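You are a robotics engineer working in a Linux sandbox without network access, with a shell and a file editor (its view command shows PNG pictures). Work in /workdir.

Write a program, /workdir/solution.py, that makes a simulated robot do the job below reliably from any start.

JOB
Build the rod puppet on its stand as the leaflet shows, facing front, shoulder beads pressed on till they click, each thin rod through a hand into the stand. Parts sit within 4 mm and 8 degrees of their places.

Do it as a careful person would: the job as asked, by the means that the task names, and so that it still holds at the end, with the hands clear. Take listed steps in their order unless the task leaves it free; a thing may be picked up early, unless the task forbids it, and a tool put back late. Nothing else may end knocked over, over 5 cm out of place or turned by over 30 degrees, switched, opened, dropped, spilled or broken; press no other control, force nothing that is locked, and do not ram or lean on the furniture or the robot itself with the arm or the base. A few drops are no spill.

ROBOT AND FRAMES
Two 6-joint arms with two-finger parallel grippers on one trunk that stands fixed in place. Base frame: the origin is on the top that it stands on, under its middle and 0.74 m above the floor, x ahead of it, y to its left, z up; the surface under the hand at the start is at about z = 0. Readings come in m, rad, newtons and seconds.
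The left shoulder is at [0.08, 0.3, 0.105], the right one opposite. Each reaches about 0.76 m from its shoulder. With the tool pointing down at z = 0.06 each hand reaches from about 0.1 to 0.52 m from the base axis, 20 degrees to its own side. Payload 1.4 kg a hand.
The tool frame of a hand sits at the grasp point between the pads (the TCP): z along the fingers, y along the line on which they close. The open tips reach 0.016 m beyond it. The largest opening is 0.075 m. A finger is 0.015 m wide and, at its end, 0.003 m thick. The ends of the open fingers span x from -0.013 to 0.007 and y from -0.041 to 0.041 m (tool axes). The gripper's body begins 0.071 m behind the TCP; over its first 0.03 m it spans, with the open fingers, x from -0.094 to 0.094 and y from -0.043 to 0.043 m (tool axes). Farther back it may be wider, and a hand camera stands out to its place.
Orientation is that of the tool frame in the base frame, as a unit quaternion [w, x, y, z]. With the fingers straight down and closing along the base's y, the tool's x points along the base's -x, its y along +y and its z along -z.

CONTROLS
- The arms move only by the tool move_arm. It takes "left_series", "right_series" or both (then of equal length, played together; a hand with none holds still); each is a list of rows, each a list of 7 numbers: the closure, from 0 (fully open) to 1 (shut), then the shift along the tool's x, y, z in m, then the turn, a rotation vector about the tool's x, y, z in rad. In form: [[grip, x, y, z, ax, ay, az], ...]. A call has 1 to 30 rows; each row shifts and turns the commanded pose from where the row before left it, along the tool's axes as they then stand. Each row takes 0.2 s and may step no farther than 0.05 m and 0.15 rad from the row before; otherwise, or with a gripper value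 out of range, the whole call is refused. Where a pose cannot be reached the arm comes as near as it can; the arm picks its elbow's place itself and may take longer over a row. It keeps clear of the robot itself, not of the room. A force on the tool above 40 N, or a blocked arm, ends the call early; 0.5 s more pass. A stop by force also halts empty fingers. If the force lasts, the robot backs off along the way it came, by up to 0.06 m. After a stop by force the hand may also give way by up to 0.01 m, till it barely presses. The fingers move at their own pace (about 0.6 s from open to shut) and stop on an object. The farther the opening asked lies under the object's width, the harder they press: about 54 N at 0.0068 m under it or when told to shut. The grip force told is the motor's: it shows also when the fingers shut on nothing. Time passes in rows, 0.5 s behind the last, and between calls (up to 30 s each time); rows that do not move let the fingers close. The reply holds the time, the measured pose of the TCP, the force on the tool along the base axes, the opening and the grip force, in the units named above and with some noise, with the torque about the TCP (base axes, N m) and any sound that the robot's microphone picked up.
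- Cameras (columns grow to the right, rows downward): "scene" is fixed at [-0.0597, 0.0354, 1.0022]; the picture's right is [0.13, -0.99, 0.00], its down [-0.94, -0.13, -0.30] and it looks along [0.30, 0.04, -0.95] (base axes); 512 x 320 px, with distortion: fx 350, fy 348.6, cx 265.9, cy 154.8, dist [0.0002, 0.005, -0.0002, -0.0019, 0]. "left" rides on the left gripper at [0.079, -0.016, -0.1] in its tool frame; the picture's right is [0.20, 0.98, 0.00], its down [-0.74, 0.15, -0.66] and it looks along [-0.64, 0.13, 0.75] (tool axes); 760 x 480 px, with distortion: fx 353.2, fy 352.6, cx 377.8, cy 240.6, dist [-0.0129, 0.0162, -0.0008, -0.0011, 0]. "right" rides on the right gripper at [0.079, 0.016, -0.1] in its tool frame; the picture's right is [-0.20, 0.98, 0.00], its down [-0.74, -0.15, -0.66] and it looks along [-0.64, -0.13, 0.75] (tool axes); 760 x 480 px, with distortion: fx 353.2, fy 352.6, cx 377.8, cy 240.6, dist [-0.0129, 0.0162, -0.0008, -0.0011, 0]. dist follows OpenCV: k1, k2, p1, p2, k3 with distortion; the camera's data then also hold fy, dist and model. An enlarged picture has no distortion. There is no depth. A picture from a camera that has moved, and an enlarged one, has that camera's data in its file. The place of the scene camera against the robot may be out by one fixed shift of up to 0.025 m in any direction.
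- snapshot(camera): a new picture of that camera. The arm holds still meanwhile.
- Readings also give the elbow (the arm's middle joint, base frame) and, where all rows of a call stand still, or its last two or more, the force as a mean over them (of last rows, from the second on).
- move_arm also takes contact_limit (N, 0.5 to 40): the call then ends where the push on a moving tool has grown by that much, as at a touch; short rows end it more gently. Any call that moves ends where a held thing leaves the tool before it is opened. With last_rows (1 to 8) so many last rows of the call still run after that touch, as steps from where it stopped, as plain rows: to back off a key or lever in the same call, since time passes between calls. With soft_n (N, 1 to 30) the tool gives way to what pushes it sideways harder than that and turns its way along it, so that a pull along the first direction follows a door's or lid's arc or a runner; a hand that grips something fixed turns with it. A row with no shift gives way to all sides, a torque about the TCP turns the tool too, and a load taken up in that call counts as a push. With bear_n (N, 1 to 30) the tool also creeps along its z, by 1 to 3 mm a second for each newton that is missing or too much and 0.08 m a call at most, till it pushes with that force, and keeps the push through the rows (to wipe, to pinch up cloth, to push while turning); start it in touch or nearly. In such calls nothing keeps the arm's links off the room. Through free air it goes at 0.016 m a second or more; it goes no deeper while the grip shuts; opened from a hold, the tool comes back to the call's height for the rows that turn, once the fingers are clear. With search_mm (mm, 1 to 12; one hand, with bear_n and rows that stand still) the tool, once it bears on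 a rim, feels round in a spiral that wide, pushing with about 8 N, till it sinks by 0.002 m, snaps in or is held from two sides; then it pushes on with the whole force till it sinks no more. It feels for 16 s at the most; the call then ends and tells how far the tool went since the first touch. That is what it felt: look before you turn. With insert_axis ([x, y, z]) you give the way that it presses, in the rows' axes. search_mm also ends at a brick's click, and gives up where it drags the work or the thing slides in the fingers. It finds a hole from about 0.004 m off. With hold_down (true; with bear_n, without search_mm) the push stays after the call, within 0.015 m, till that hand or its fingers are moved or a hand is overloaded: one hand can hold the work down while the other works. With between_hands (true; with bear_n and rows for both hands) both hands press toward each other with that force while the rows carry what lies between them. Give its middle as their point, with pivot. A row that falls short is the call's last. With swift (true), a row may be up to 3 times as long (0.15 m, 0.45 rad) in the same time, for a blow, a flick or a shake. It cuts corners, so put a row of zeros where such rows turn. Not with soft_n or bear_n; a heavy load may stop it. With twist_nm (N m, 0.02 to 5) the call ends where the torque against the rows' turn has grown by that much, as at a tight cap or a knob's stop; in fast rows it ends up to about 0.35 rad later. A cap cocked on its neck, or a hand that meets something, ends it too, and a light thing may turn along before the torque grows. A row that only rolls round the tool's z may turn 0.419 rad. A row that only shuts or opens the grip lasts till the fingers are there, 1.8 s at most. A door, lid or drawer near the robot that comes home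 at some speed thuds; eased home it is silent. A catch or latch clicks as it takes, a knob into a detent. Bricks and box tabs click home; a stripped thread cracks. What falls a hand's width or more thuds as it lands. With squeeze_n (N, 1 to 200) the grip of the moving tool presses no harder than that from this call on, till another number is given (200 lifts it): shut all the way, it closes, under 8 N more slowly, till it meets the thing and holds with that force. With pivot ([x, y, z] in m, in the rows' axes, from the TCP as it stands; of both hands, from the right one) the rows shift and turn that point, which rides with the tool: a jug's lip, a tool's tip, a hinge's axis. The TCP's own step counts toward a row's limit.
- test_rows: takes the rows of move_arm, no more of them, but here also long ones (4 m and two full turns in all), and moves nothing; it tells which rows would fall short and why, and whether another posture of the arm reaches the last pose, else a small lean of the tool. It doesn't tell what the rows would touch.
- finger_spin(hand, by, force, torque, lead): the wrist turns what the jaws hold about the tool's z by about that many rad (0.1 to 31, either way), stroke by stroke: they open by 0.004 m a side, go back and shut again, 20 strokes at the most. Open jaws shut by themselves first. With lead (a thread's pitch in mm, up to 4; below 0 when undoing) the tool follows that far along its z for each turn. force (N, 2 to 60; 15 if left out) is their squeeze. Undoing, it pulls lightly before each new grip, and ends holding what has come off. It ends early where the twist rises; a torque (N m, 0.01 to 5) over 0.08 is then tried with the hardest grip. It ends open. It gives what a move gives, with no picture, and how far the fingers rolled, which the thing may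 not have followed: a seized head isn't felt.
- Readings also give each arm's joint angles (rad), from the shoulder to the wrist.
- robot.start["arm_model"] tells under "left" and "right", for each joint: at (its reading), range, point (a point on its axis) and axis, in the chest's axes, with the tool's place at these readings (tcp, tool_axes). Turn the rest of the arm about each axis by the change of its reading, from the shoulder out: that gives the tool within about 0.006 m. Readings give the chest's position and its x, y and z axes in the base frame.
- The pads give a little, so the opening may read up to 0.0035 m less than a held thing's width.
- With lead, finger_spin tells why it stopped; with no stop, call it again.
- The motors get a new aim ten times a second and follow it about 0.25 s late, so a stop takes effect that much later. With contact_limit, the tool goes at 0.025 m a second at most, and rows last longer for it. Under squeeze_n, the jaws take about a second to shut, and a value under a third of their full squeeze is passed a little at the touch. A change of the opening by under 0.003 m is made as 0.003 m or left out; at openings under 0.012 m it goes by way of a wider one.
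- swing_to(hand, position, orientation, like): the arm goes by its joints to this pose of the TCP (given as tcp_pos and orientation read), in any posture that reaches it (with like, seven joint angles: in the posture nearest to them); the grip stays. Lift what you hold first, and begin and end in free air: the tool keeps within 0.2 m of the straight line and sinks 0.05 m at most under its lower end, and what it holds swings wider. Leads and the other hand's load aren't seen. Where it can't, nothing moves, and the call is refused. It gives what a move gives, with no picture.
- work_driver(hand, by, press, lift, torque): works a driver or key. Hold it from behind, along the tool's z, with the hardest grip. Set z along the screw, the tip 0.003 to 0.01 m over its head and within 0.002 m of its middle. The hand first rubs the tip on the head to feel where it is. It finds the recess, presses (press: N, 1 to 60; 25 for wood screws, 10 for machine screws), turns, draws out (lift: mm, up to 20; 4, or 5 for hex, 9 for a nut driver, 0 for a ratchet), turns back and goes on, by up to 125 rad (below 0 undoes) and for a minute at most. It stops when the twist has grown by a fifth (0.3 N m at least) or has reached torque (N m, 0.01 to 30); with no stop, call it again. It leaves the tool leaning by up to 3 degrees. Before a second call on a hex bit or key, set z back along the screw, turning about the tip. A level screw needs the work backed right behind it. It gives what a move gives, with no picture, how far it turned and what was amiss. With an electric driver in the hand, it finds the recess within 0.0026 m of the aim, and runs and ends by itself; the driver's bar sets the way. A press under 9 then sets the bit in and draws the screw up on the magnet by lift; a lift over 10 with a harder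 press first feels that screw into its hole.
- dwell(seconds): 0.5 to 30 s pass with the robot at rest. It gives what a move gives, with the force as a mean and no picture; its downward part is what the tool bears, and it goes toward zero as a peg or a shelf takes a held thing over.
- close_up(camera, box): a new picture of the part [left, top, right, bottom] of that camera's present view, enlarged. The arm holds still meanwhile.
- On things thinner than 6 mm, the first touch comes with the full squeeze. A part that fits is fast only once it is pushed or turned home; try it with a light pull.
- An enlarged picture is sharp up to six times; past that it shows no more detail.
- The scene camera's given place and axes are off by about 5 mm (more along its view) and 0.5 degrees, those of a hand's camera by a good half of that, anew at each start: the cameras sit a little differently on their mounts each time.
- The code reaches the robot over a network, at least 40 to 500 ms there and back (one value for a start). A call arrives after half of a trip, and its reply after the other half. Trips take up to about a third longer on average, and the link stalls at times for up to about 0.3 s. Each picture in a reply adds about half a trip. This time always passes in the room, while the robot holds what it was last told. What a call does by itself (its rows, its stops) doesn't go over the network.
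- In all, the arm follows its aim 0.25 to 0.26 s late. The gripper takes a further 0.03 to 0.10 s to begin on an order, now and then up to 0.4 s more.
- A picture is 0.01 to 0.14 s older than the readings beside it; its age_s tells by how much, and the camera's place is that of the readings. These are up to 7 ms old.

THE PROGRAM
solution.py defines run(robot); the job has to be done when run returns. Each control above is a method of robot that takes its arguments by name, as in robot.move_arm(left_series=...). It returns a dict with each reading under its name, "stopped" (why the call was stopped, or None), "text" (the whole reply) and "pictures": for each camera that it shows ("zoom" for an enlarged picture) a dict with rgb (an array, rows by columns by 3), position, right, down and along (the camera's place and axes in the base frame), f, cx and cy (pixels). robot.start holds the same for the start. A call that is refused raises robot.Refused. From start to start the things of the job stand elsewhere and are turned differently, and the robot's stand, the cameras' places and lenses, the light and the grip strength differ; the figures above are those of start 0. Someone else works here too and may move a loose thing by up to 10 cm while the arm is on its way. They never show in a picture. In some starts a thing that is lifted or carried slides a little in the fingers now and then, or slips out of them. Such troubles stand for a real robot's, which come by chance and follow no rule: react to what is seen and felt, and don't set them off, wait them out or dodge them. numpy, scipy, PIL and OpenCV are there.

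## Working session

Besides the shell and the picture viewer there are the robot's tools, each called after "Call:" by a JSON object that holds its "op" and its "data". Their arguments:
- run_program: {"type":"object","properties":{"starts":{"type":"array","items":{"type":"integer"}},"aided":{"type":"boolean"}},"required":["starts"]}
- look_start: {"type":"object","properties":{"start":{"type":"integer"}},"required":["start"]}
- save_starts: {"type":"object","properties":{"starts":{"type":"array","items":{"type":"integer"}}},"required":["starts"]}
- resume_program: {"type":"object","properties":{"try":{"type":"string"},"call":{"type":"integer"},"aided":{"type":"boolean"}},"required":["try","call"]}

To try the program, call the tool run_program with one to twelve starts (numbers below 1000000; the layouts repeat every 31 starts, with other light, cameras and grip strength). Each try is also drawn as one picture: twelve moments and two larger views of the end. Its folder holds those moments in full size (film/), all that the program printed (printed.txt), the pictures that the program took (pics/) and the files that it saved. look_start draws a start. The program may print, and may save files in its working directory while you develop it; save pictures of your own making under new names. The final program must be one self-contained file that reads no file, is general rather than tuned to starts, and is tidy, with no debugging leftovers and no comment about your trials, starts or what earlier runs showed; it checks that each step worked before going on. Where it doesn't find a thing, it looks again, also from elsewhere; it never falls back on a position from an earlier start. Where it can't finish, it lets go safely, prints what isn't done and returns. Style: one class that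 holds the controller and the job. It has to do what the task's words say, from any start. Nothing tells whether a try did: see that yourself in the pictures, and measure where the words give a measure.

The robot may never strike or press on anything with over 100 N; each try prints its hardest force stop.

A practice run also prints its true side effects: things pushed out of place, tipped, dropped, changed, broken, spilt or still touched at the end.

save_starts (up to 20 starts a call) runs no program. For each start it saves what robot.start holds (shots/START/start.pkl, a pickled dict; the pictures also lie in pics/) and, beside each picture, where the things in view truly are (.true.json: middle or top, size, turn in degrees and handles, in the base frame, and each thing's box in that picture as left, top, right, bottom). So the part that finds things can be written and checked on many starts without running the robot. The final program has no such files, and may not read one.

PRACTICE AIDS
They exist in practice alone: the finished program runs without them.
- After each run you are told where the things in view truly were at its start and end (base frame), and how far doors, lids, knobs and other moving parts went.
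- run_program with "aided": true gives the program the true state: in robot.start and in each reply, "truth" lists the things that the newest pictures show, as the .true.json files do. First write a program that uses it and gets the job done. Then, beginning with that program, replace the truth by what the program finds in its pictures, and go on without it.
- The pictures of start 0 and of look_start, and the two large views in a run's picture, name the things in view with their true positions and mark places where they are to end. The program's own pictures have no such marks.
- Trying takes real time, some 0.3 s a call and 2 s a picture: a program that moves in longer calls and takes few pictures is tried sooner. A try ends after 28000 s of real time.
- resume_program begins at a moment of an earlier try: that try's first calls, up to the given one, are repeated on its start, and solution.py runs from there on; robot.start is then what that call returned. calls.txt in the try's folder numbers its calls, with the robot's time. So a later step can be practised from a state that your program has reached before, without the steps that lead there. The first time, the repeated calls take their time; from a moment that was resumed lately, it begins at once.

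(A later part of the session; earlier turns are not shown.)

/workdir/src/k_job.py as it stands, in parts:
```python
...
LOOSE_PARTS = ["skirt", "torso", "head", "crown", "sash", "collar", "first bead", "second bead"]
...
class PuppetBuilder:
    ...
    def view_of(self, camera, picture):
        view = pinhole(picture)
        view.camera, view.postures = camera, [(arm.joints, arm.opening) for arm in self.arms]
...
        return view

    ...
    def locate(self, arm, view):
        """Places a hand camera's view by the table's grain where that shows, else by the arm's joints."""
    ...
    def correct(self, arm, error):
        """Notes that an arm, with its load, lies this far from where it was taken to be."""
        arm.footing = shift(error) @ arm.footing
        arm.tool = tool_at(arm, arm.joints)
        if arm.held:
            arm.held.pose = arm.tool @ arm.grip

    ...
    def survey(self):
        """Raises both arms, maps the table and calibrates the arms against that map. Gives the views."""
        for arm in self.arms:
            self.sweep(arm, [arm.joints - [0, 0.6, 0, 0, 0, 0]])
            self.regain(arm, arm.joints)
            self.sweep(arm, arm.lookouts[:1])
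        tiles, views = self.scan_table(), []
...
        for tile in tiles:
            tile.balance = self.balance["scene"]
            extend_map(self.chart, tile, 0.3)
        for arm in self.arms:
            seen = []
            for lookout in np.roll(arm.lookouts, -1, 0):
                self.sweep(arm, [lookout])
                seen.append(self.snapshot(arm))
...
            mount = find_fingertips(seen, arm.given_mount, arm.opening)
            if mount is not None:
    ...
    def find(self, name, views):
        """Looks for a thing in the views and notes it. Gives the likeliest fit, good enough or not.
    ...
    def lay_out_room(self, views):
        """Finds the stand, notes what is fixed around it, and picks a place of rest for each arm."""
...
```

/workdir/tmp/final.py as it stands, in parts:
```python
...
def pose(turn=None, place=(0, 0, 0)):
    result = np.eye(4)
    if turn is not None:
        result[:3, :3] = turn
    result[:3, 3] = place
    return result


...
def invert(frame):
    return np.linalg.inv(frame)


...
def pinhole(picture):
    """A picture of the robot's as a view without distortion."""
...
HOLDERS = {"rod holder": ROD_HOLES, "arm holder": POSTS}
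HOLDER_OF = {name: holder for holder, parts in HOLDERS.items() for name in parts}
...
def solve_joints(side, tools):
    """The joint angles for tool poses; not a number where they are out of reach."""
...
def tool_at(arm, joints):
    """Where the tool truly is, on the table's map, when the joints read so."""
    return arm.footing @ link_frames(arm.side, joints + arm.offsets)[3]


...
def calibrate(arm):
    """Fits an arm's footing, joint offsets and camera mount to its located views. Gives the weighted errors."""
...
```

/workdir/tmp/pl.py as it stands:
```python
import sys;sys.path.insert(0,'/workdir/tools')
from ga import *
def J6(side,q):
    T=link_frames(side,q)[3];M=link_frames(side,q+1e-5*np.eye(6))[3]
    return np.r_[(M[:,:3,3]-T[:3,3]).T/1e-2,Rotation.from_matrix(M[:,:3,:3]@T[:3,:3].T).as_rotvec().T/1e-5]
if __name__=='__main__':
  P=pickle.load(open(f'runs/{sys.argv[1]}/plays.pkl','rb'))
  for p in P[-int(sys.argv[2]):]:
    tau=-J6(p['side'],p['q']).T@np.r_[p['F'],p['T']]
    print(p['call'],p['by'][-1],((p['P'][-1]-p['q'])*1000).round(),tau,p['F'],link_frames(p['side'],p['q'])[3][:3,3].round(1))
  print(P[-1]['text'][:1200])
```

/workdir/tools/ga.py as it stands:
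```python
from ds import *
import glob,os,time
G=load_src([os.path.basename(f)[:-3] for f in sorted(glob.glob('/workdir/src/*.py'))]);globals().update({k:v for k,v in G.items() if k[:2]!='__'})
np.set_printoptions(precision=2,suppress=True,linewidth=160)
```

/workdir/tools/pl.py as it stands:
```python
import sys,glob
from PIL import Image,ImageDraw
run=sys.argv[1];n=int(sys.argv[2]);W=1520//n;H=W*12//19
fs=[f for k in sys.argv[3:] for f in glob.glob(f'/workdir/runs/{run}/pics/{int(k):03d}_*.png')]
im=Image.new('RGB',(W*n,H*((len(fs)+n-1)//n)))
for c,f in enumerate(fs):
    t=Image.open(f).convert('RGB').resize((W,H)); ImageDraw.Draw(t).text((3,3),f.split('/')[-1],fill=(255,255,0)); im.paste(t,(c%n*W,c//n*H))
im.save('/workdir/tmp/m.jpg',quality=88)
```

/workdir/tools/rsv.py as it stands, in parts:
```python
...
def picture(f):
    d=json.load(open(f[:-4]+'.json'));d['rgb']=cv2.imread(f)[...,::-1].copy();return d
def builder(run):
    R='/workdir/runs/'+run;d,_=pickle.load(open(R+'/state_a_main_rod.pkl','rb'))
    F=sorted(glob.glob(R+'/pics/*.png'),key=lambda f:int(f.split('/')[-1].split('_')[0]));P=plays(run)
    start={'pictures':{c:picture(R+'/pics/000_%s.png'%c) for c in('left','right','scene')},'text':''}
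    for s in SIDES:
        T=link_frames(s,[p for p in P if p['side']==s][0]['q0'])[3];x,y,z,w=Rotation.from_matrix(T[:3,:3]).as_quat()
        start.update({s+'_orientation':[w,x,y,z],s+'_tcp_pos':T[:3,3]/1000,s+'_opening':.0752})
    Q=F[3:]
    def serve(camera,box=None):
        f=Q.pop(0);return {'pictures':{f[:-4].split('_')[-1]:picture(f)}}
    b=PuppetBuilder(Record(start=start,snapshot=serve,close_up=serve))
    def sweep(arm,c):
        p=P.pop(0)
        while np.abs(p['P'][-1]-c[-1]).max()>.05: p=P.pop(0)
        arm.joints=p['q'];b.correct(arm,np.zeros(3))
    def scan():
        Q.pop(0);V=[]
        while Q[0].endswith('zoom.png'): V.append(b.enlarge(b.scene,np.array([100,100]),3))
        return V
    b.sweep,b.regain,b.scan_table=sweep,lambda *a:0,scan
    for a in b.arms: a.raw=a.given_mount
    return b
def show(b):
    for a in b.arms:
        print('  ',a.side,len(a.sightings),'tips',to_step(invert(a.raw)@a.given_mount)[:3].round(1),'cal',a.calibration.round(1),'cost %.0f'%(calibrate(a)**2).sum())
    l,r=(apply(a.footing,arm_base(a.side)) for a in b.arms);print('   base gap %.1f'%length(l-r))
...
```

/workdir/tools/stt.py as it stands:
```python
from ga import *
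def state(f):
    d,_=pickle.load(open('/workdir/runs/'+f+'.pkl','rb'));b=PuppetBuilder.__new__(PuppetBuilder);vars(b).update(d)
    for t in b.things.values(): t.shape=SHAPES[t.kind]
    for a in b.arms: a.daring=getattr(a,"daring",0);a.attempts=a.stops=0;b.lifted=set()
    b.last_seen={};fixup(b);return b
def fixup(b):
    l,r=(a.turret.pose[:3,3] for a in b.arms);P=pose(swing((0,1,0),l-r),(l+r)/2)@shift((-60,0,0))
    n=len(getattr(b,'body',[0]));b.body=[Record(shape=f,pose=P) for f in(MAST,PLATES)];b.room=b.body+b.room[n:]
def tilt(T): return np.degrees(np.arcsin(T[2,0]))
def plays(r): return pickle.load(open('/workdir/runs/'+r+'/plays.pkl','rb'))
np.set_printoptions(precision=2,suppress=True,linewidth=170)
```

```bash
cd /workdir && cat > tools/t63.py <<'E'
from rsv import *
second=float(sys.argv[1]);st=[0]
_e=G['extend_map'];G['extend_map']=lambda c,v,s:_e(c,v,st[0] if s==.3 else s)
_l=PuppetBuilder.level_scene
def lv(b): _l(b);st[0]=second
PuppetBuilder.level_scene=lv
for run in sys.argv[2:]:
    st[0]=.15;print(run,second);b=builder(run);V=b.survey();show(b)
    b.lay_out_room(V)
    for n in [*HOLDERS,*LOOSE_PARTS]:
        if n not in b.things: b.find(n,V)
    print('   found',{n:t.pose[:2,3].round().astype(int).tolist() for n,t in b.things.items() if n not in HOLDER_OF})
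    F=[f for f in sorted(glob.glob('/workdir/runs/'+run+'/pics/*t.png'),key=lambda f:int(f.split('/')[-1].split('_')[0])) if 60<int(f.split('/')[-1].split('_')[0])<640];R=[];n=0
    for f in F:
        a=b.arms['right' in f];p=picture(f);a.joints=solve_joints(a.side,pinhole(p).pose@invert(a.raw));b.correct(a,np.zeros(3))
        if a.tool[2,3]>150: continue
        v=b.view_of(a.side,p);v.joints=a.joints;calibrate(a);g=tool_at(a,a.joints);b.locate(a,v);n+=1
        if v.located: R.append((v.pose@invert(a.mount)-g)[:3,3])
    print('   low views',n,'located',len(R),'rms',np.sqrt(np.mean(np.square(R),0)),'max',np.abs(R).max(0));show(b)
E
grep -n "def find(" -A3 src/k_job.py; export OPENBLAS_NUM_THREADS=1; (python tools/t63.py 0.3 035_start60 035_start22 027_start66 > tmp/a.txt 2>&1 & python tools/t63.py 0.15 035_start60 035_start22 027_start66 > tmp/b.txt 2>&1; wait); cat tmp/a.txt tmp/b.txt
```

```text
391:    def find(self, name, views):
392-        """Looks for a thing in the views and notes it. Gives the likeliest fit, good enough or not.
393-
394-        A part that has been lifted may have fallen over, or back into its holder. Such a part, and one that seems
035_start60 0.3
   left 7 tips [ 0.7  0.5 -5.7] cal [ 3.2 -1.8 -0.2  0.1 -0.1  0.1  0.2  0.1 -0.3  0.9  0.5  0.5 -0.1  0.7  0.3  0.  -0.3  0.3] cost 59
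   right 7 tips [ 5.  -1.4 -3.4] cal [ 3.4 -2.1 -0.5 -0.2 -0.8 -0.  -0.   0.3 -0.5  0.6  0.4 -0.4 -0.1 -0.2 -0.1 -0.7  0.5  1. ] cost 79
   base gap 603.5
   found {'stand': [394, -220], 'rod holder': [427, -528], 'arm holder': [233, -410], 'skirt': [257, -221], 'torso': [351, -38], 'head': [418, 157], 'crown': [483, 94], 'sash': [322, 96], 'collar': [597, 45], 'first bead': [283, -686]}
   low views 26 located 14 rms [0.7  0.4  1.54] max [1.72 0.73 3.04]
   left 7 tips [ 0.7  0.5 -5.7] cal [ 3.2 -1.8 -0.2  0.1 -0.1  0.1  0.2  0.1 -0.3  0.9  0.5  0.5 -0.1  0.7  0.3  0.  -0.3  0.3] cost 59
   right 21 tips [ 5.  -1.4 -3.4] cal [ 3.4 -2.1 -0.6 -0.  -1.   0.   0.   0.4 -0.4  0.5  0.4 -0.5 -0.2 -0.7 -0.5  0.1 -0.2  1.8] cost 265
   base gap 603.9
035_start22 0.3
   left 7 tips [-0.4 -0.2 -3.3] cal [ 2.5 -1.4 -0.1  0.1 -1.   0.1  0.3  0.4 -0.   0.9 -0.9  1.4 -0.1  0.2  0.2 -0.4 -0.3  1.3] cost 65
   right 7 tips [-0.5  0.6  6.6] cal [ 2.4 -2.  -0.4 -0.1 -1.1 -0.  -0.1  0.4 -0.3  0.7  0.4 -0.4  0.1 -0.5 -0.1 -1.1  0.1 -1.2] cost 88
   base gap 607.8
   found {'stand': [375, -78], 'rod holder': [363, -386], 'arm holder': [299, -303], 'skirt': [423, 79], 'torso': [509, 158], 'head': [396, 213], 'crown': [342, 376], 'sash': [327, 61], 'collar': [220, 106], 'first bead': [150, -398], 'second bead': [220, -471]}
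   low views 24 located 18 rms [0.76 1.22 1.98] max [2.   3.07 3.5 ]
   left 11 tips [-0.4 -0.2 -3.3] cal [ 2.4 -1.5 -0.3 -0.  -0.9  0.1  0.3  0.4 -0.2  1.  -0.8  1.4 -0.1 -0.1 -0.1 -0.2 -0.2  1.3] cost 91
   right 21 tips [-0.5  0.6  6.6] cal [ 2.4 -2.  -0.4  0.  -1.1  0.   0.   0.4 -0.1  0.4  0.2 -0.4 -0.1 -1.6  0.3 -0.3 -0.3 -0.6] cost 574
   base gap 608.1
027_start66 0.3
   left 7 tips [ 1.4 -2.8 -2.7] cal [-0.7 -0.4  0.3  0.2 -0.3  0.1  0.1  0.2 -0.5 -0.  -0.  -0.4 -0.1 -0.1 -0.1  0.2 -0.2  1.3] cost 48
   right 7 tips [-3.   0.3 -2. ] cal [ 0.4 -1.1 -0.  -0.1 -0.4 -0.  -0.   0.1 -0.3  1.1  0.1  0.4  0.2  1.   0.3  0.9  0.3 -0.5] cost 64
   base gap 609.6
   found {'stand': [342, -64], 'rod holder': [374, -362], 'arm holder': [230, -337], 'skirt': [234, 206], 'torso': [251, 383], 'head': [219, 18], 'crown': [491, 189], 'sash': [115, 38], 'collar': [166, -52]}
   low views 24 located 16 rms [1.52 1.45 2.56] max [3.48 2.82 3.94]
   left 12 tips [ 1.4 -2.8 -2.7] cal [-0.8 -0.6 -0.3 -0.2 -0.4  0.1  0.1  0.4 -0.7  0.   0.1 -0.3  0.  -1.9 -1.9  0.3 -0.1  1.2] cost 273
   right 18 tips [-3.   0.3 -2. ] cal [ 0.3 -1.2 -0.1 -0.  -0.4  0.   0.1  0.2 -0.2  1.  -0.   0.5  0.   0.1 -0.7  1.5  0.2 -0.5] cost 355
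   base gap 610.7
035_start60 0.15
   left 7 tips [ 0.7  0.5 -5.7] cal [ 3.2 -1.8 -0.1  0.1  0.   0.1  0.2  0.  -0.3  0.9  0.5  0.5 -0.1  0.5  0.2 -0.  -0.4  0.4] cost 60
   right 7 tips [ 5.  -1.4 -3.4] cal [ 3.5 -2.1 -1.  -0.2 -0.7  0.   0.   0.3 -0.7  0.8  0.4 -0.3 -0.  -0.  -0.1 -0.7  0.7  0.7] cost 77
   base gap 602.8
   found {'stand': [394, -220], 'rod holder': [428, -528], 'arm holder': [234, -410], 'skirt': [258, -221], 'torso': [351, -39], 'head': [418, 157], 'crown': [484, 94], 'sash': [321, 96], 'collar': [597, 45], 'first bead': [284, -687]}
   low views 26 located 17 rms [0.88 0.91 1.49] max [1.69 1.84 3.38]
   left 7 tips [ 0.7  0.5 -5.7] cal [ 3.2 -1.8 -0.1  0.1  0.   0.1  0.2  0.  -0.3  0.9  0.5  0.5 -0.1  0.5  0.2 -0.  -0.4  0.4] cost 60
   right 24 tips [ 5.  -1.4 -3.4] cal [ 3.4 -2.1 -0.6 -0.  -1.   0.   0.1  0.5 -0.5  0.5  0.4 -0.4 -0.2 -0.9 -1.3  0.1 -0.   1.5] cost 304
   base gap 604.3
035_start22 0.15
   left 7 tips [-0.4 -0.2 -3.3] cal [ 2.5 -1.4 -0.3  0.1 -1.1  0.1  0.3  0.4 -0.1  1.  -0.9  1.4 -0.1  0.2  0.2 -0.4 -0.3  1.4] cost 68
   right 7 tips [-0.5  0.6  6.6] cal [ 2.4 -1.9 -0.2 -0.1 -0.9 -0.  -0.1  0.3 -0.1  0.6  0.3 -0.3  0.1 -0.  -0.  -1.1  0.3 -1.4] cost 63
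   base gap 607.4
   found {'stand': [375, -77], 'rod holder': [363, -385], 'arm holder': [298, -302], 'skirt': [423, 79], 'torso': [509, 158], 'head': [396, 213], 'crown': [342, 376], 'sash': [327, 61], 'collar': [220, 106], 'first bead': [150, -398], 'second bead': [220, -471]}
   low views 24 located 18 rms [0.88 1.05 1.85] max [2.15 2.85 3.41]
   left 11 tips [-0.4 -0.2 -3.3] cal [ 2.4 -1.5 -0.3 -0.  -0.9  0.1  0.3  0.4 -0.2  1.  -0.8  1.4 -0.1 -0.  -0.1 -0.2 -0.2  1.3] cost 97
   right 21 tips [-0.5  0.6  6.6] cal [ 2.4 -2.  -0.4 -0.  -1.   0.   0.   0.3 -0.   0.4  0.2 -0.3  0.  -1.   0.5 -0.5 -0.3 -0.6] cost 514
   base gap 607.6
027_start66 0.15
   left 7 tips [ 1.4 -2.8 -2.7] cal [-0.7 -0.4  0.2  0.2 -0.4  0.1  0.2  0.2 -0.5  0.  -0.  -0.4 -0.1 -0.2 -0.2  0.1 -0.2  1.4] cost 48
   right 7 tips [-3.   0.3 -2. ] cal [ 0.4 -1.1  0.  -0.  -0.4 -0.  -0.   0.2 -0.3  1.1  0.1  0.4  0.1  0.8  0.2  0.9  0.3 -0.5] cost 61
   base gap 609.9
   found {'stand': [342, -64], 'rod holder': [375, -362], 'arm holder': [230, -336], 'skirt': [233, 206], 'torso': [251, 383], 'head': [219, 18], 'crown': [491, 189], 'sash': [115, 38], 'collar': [166, -52]}
   low views 24 located 17 rms [1.31 1.25 2.47] max [2.95 2.44 3.94]
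   left 12 tips [ 1.4 -2.8 -2.7] cal [-0.8 -0.6 -0.3 -0.2 -0.4  0.1  0.1  0.4 -0.7  0.   0.1 -0.3  0.  -1.9 -1.9  0.3 -0.2  1.2] cost 270
   right 19 tips [-3.   0.3 -2. ] cal [ 0.3 -1.2  0.   0.  -0.5  0.   0.1  0.2 -0.2  1.  -0.   0.5  0.1  0.1 -0.7  1.5  0.3 -0.7] cost 366
   base gap 610.6
```

```bash
cd /workdir && sed -i 's/extend_map(self.chart, tile, 0.3)/extend_map(self.chart, tile, 0.15)/' src/k_job.py && python tools/undef.py && tools/build.sh /workdir/solution.py && diff tmp/final_032.py solution.py; l(){ ls runs/$1/pics/*.png | sed 's/.*\///;s/.png//' | sort -n | awk -F_ -v a=$2 -v b=$3 '$1>=a && $1<=b' | sed 's/_zoom/z/;s/_left/L/;s/_right/R/;s/_scene/S/' | tr '\n' ' '; echo; }; l 032_start135 416 567; l 032_start89 372 480; sed -n '/    def add_part/,/    def look_around/p' src/k_job.py
```

```text
self attrs unknown set() lines 2512 longest 125
639,641c639,641
< def table_colour(views):
<     """The logarithm of the table's colour in one camera: the commonest reddish brown that it sees."""
<     pixels = np.concatenate([view.rgb[::6, ::6].reshape(-1, 3) for view in views]).astype(float) + 8
---
> def table_colour(images):
>     """The logarithm of the table's colour in one camera: the commonest reddish brown in its images."""
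>     pixels = np.concatenate([rgb[::6, ::6].reshape(-1, 3) for rgb in images]).astype(float) + 8
646a647,651
> def table_in_front(view):
>     """The image of the table between the arms, however little of the view it takes up."""
>     return sample(view.rgb, project(view, np.mgrid[100:550:2, -300:300:2, 0:1].T[0]))
> 
> 
1544c1549
<         view.balance = self.balance[camera] if camera in self.balance else table_colour([view])
---
>         view.balance = self.balance[camera] if camera in self.balance else table_colour([view.rgb])
1600a1606
>         self.scene.balance = table_colour([table_in_front(self.scene)])
1638c1644
<         self.balance["scene"] = table_colour(tiles)
---
>         self.balance["scene"] = table_colour([tile.rgb for tile in tiles])
1641c1647
<             extend_map(self.chart, tile, 0.3)
---
>             extend_map(self.chart, tile, 0.15)
1647c1653
<             self.balance[arm.side] = table_colour(seen)
---
>             self.balance[arm.side] = table_colour([view.rgb for view in seen])
1656c1662
<             extend_map(self.chart, tile, 0.3)
---
>             extend_map(self.chart, tile, 0.15)
416S 420R 421z 425R 426z 433z 434z 437z 438z 441z 442z 445z 454z 455z 456z 459z 468z 469z 470z 473z 478z 479z 480z 483z 489z 490z 491z 495z 498z 507z 508z 509z 513z 516z 524z 525z 526z 529z 532z 542z 543z 544z 547z 550z 560z 561z 567S 
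372S 376R 377z 380R 381z 389z 390z 394z 395z 398z 400z 401z 414z 415z 421S 422S 423S 427R 428z 431S 432S 433z 434z 435z 436z 437z 438z 439z 440z 441z 442z 443z 444z 445z 446L 447R 452R 453z 457R 458z 467R 468z 474R 475z 479S 
    def add_part(self, name):
        """Does whatever a part still needs in order to sit in its place."""
        for _ in range(6):
            if name in self.built:
                return self.settle(name)
            if not any(arm.held for arm in self.arms):
                self.fetch(name)
            for arm in self.arms:
                arm.attempts += 1
                if arm.held and arm.attempts % 4:
                    self.mount(arm, name)
                elif arm.held:
                    arm.shunned.append(arm.joints)
                    self.put_back(arm)
        raise Setback(f"no arm gets hold of the {name} in a way that suits")

    def recover(self, setback):
        """Gets the hands clear after a setback. A loose part stays in the hand that holds it."""
        if isinstance(setback, Missing):
            self.forget(setback.thing)
        for arm in self.arms:
            with contextlib.suppress(Setback):
                if any(arm.held is self.things.get(name, False) for name in [*self.built, *self.stored]):
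                    arm.held = None
                if not arm.held and arm.closure == 1:
                    self.open_to(arm, opening_for(arm, arm.width))
                if joint_room(arm.joints) < -0.3:
                    self.regain(arm, arm.rest)
                self.withdraw(arm)

    def persist(self, action, *arguments):
        """Takes up an action again after each setback, a few times."""
        for _ in range(14):
            try:
                return action(*arguments)
            except Setback as setback:
                self.recover(setback)
                self.park()
        return action(*arguments)

    def look_around(self):
```

```bash
cd /workdir && python tools/pl.py 032_start135 4 426 442 445 454 470 483 509 516 544 550 560 561 && cp tmp/m.jpg tmp/m1.jpg && python tools/pl.py 032_start89 4 377 381 389 421 423 428 453 458 468 475 && cp tmp/m.jpg tmp/m2.jpg
```

```text
(no output)
```

View /workdir/tmp/m1.jpg

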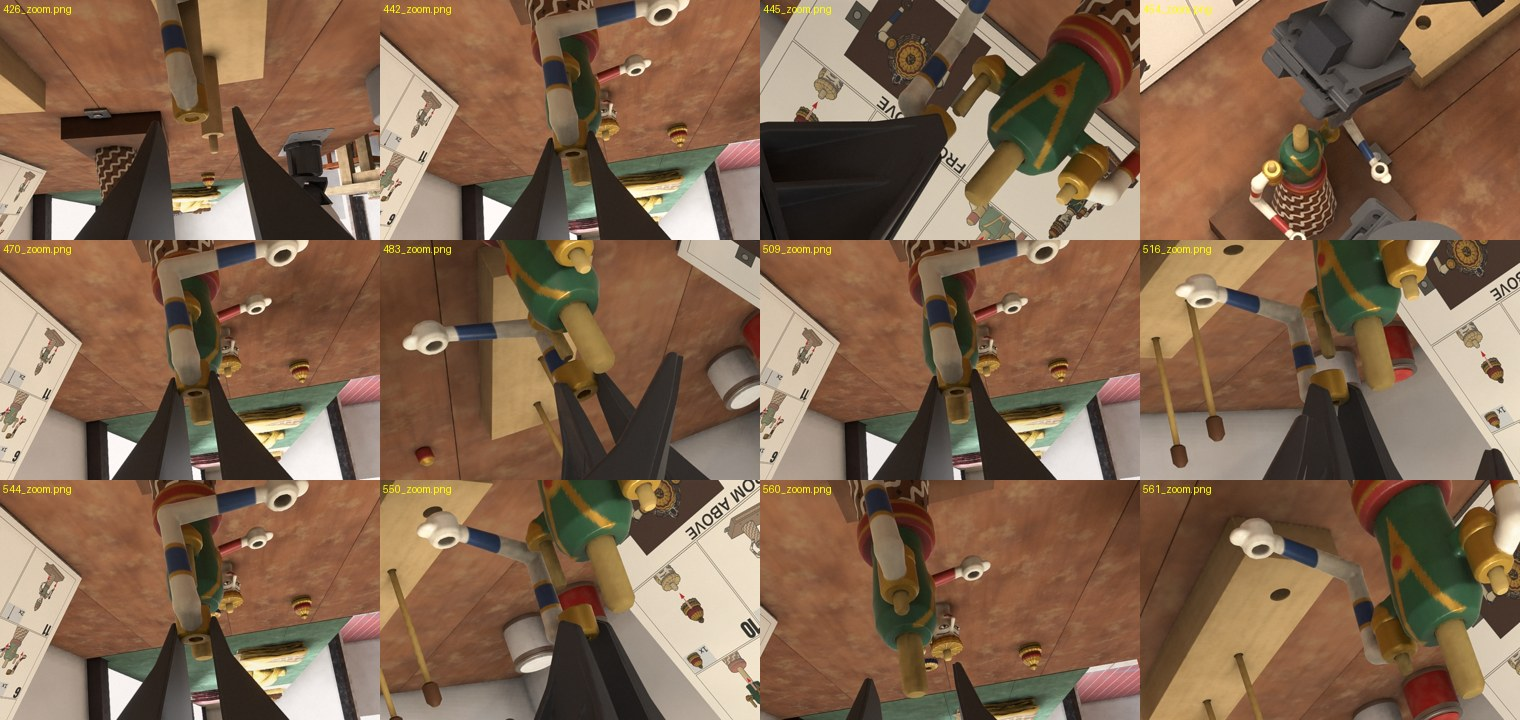

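View /workdir/tmp/m2.jpg

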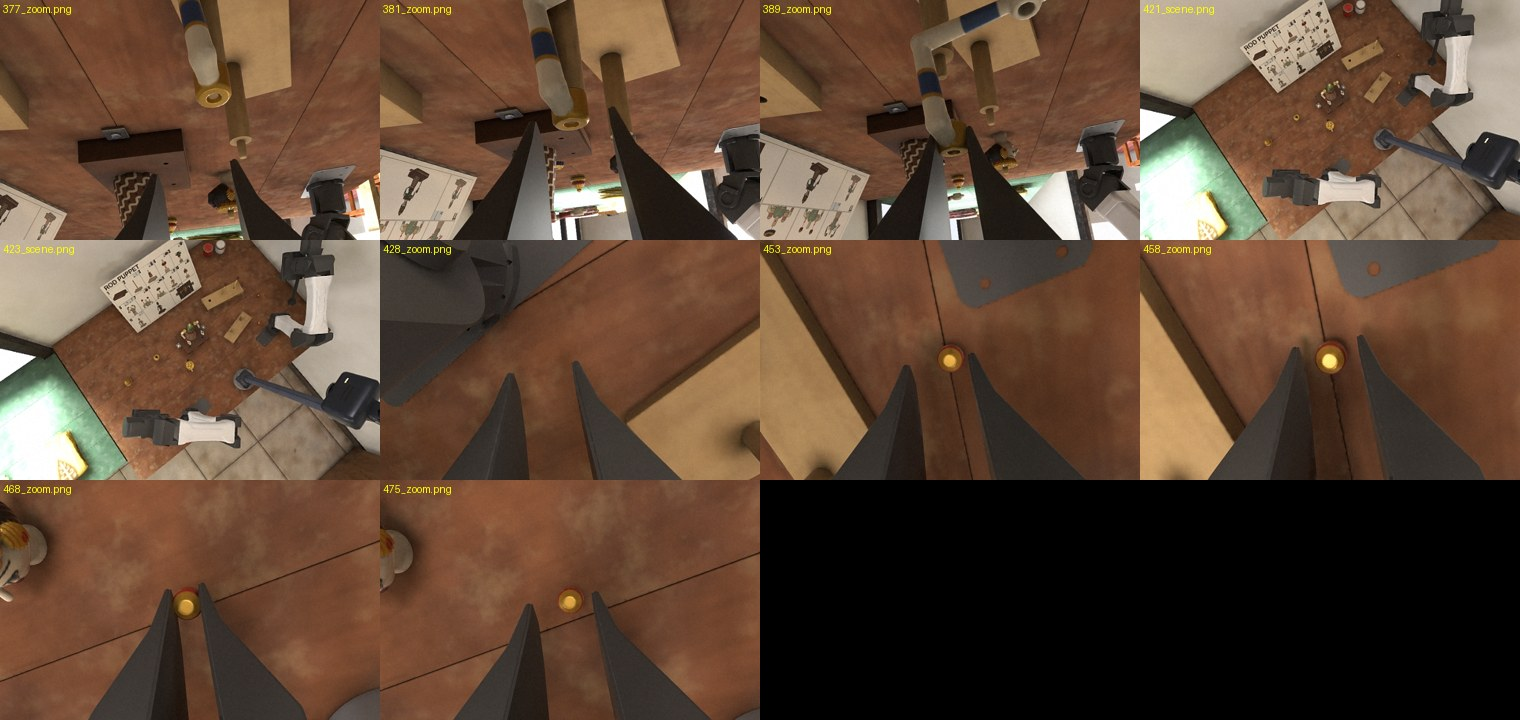

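```bash
cd /workdir && cp solution.py tmp/final_036.py && cp -r src tmp/src_036 && OPENBLAS_NUM_THREADS=1 python tools/rsv.py 035_start60 | cut -c1-160
```

```text
035_start60 scene 7.9 [-0.9   3.24  0.  ] 12s
   left 7 tips [ 0.7  0.5 -5.7] cal [ 3.2 -1.8 -0.1  0.1  0.   0.1  0.2  0.  -0.3  0.9  0.5  0.5 -0.1  0.5  0.2 -0.  -0.4  0.4] cost 60
   right 7 tips [ 5.  -1.4 -3.4] cal [ 3.5 -2.1 -1.  -0.2 -0.7  0.   0.   0.3 -0.7  0.8  0.4 -0.3 -0.  -0.  -0.1 -0.7  0.7  0.7] cost 77
   base gap 602.8
```

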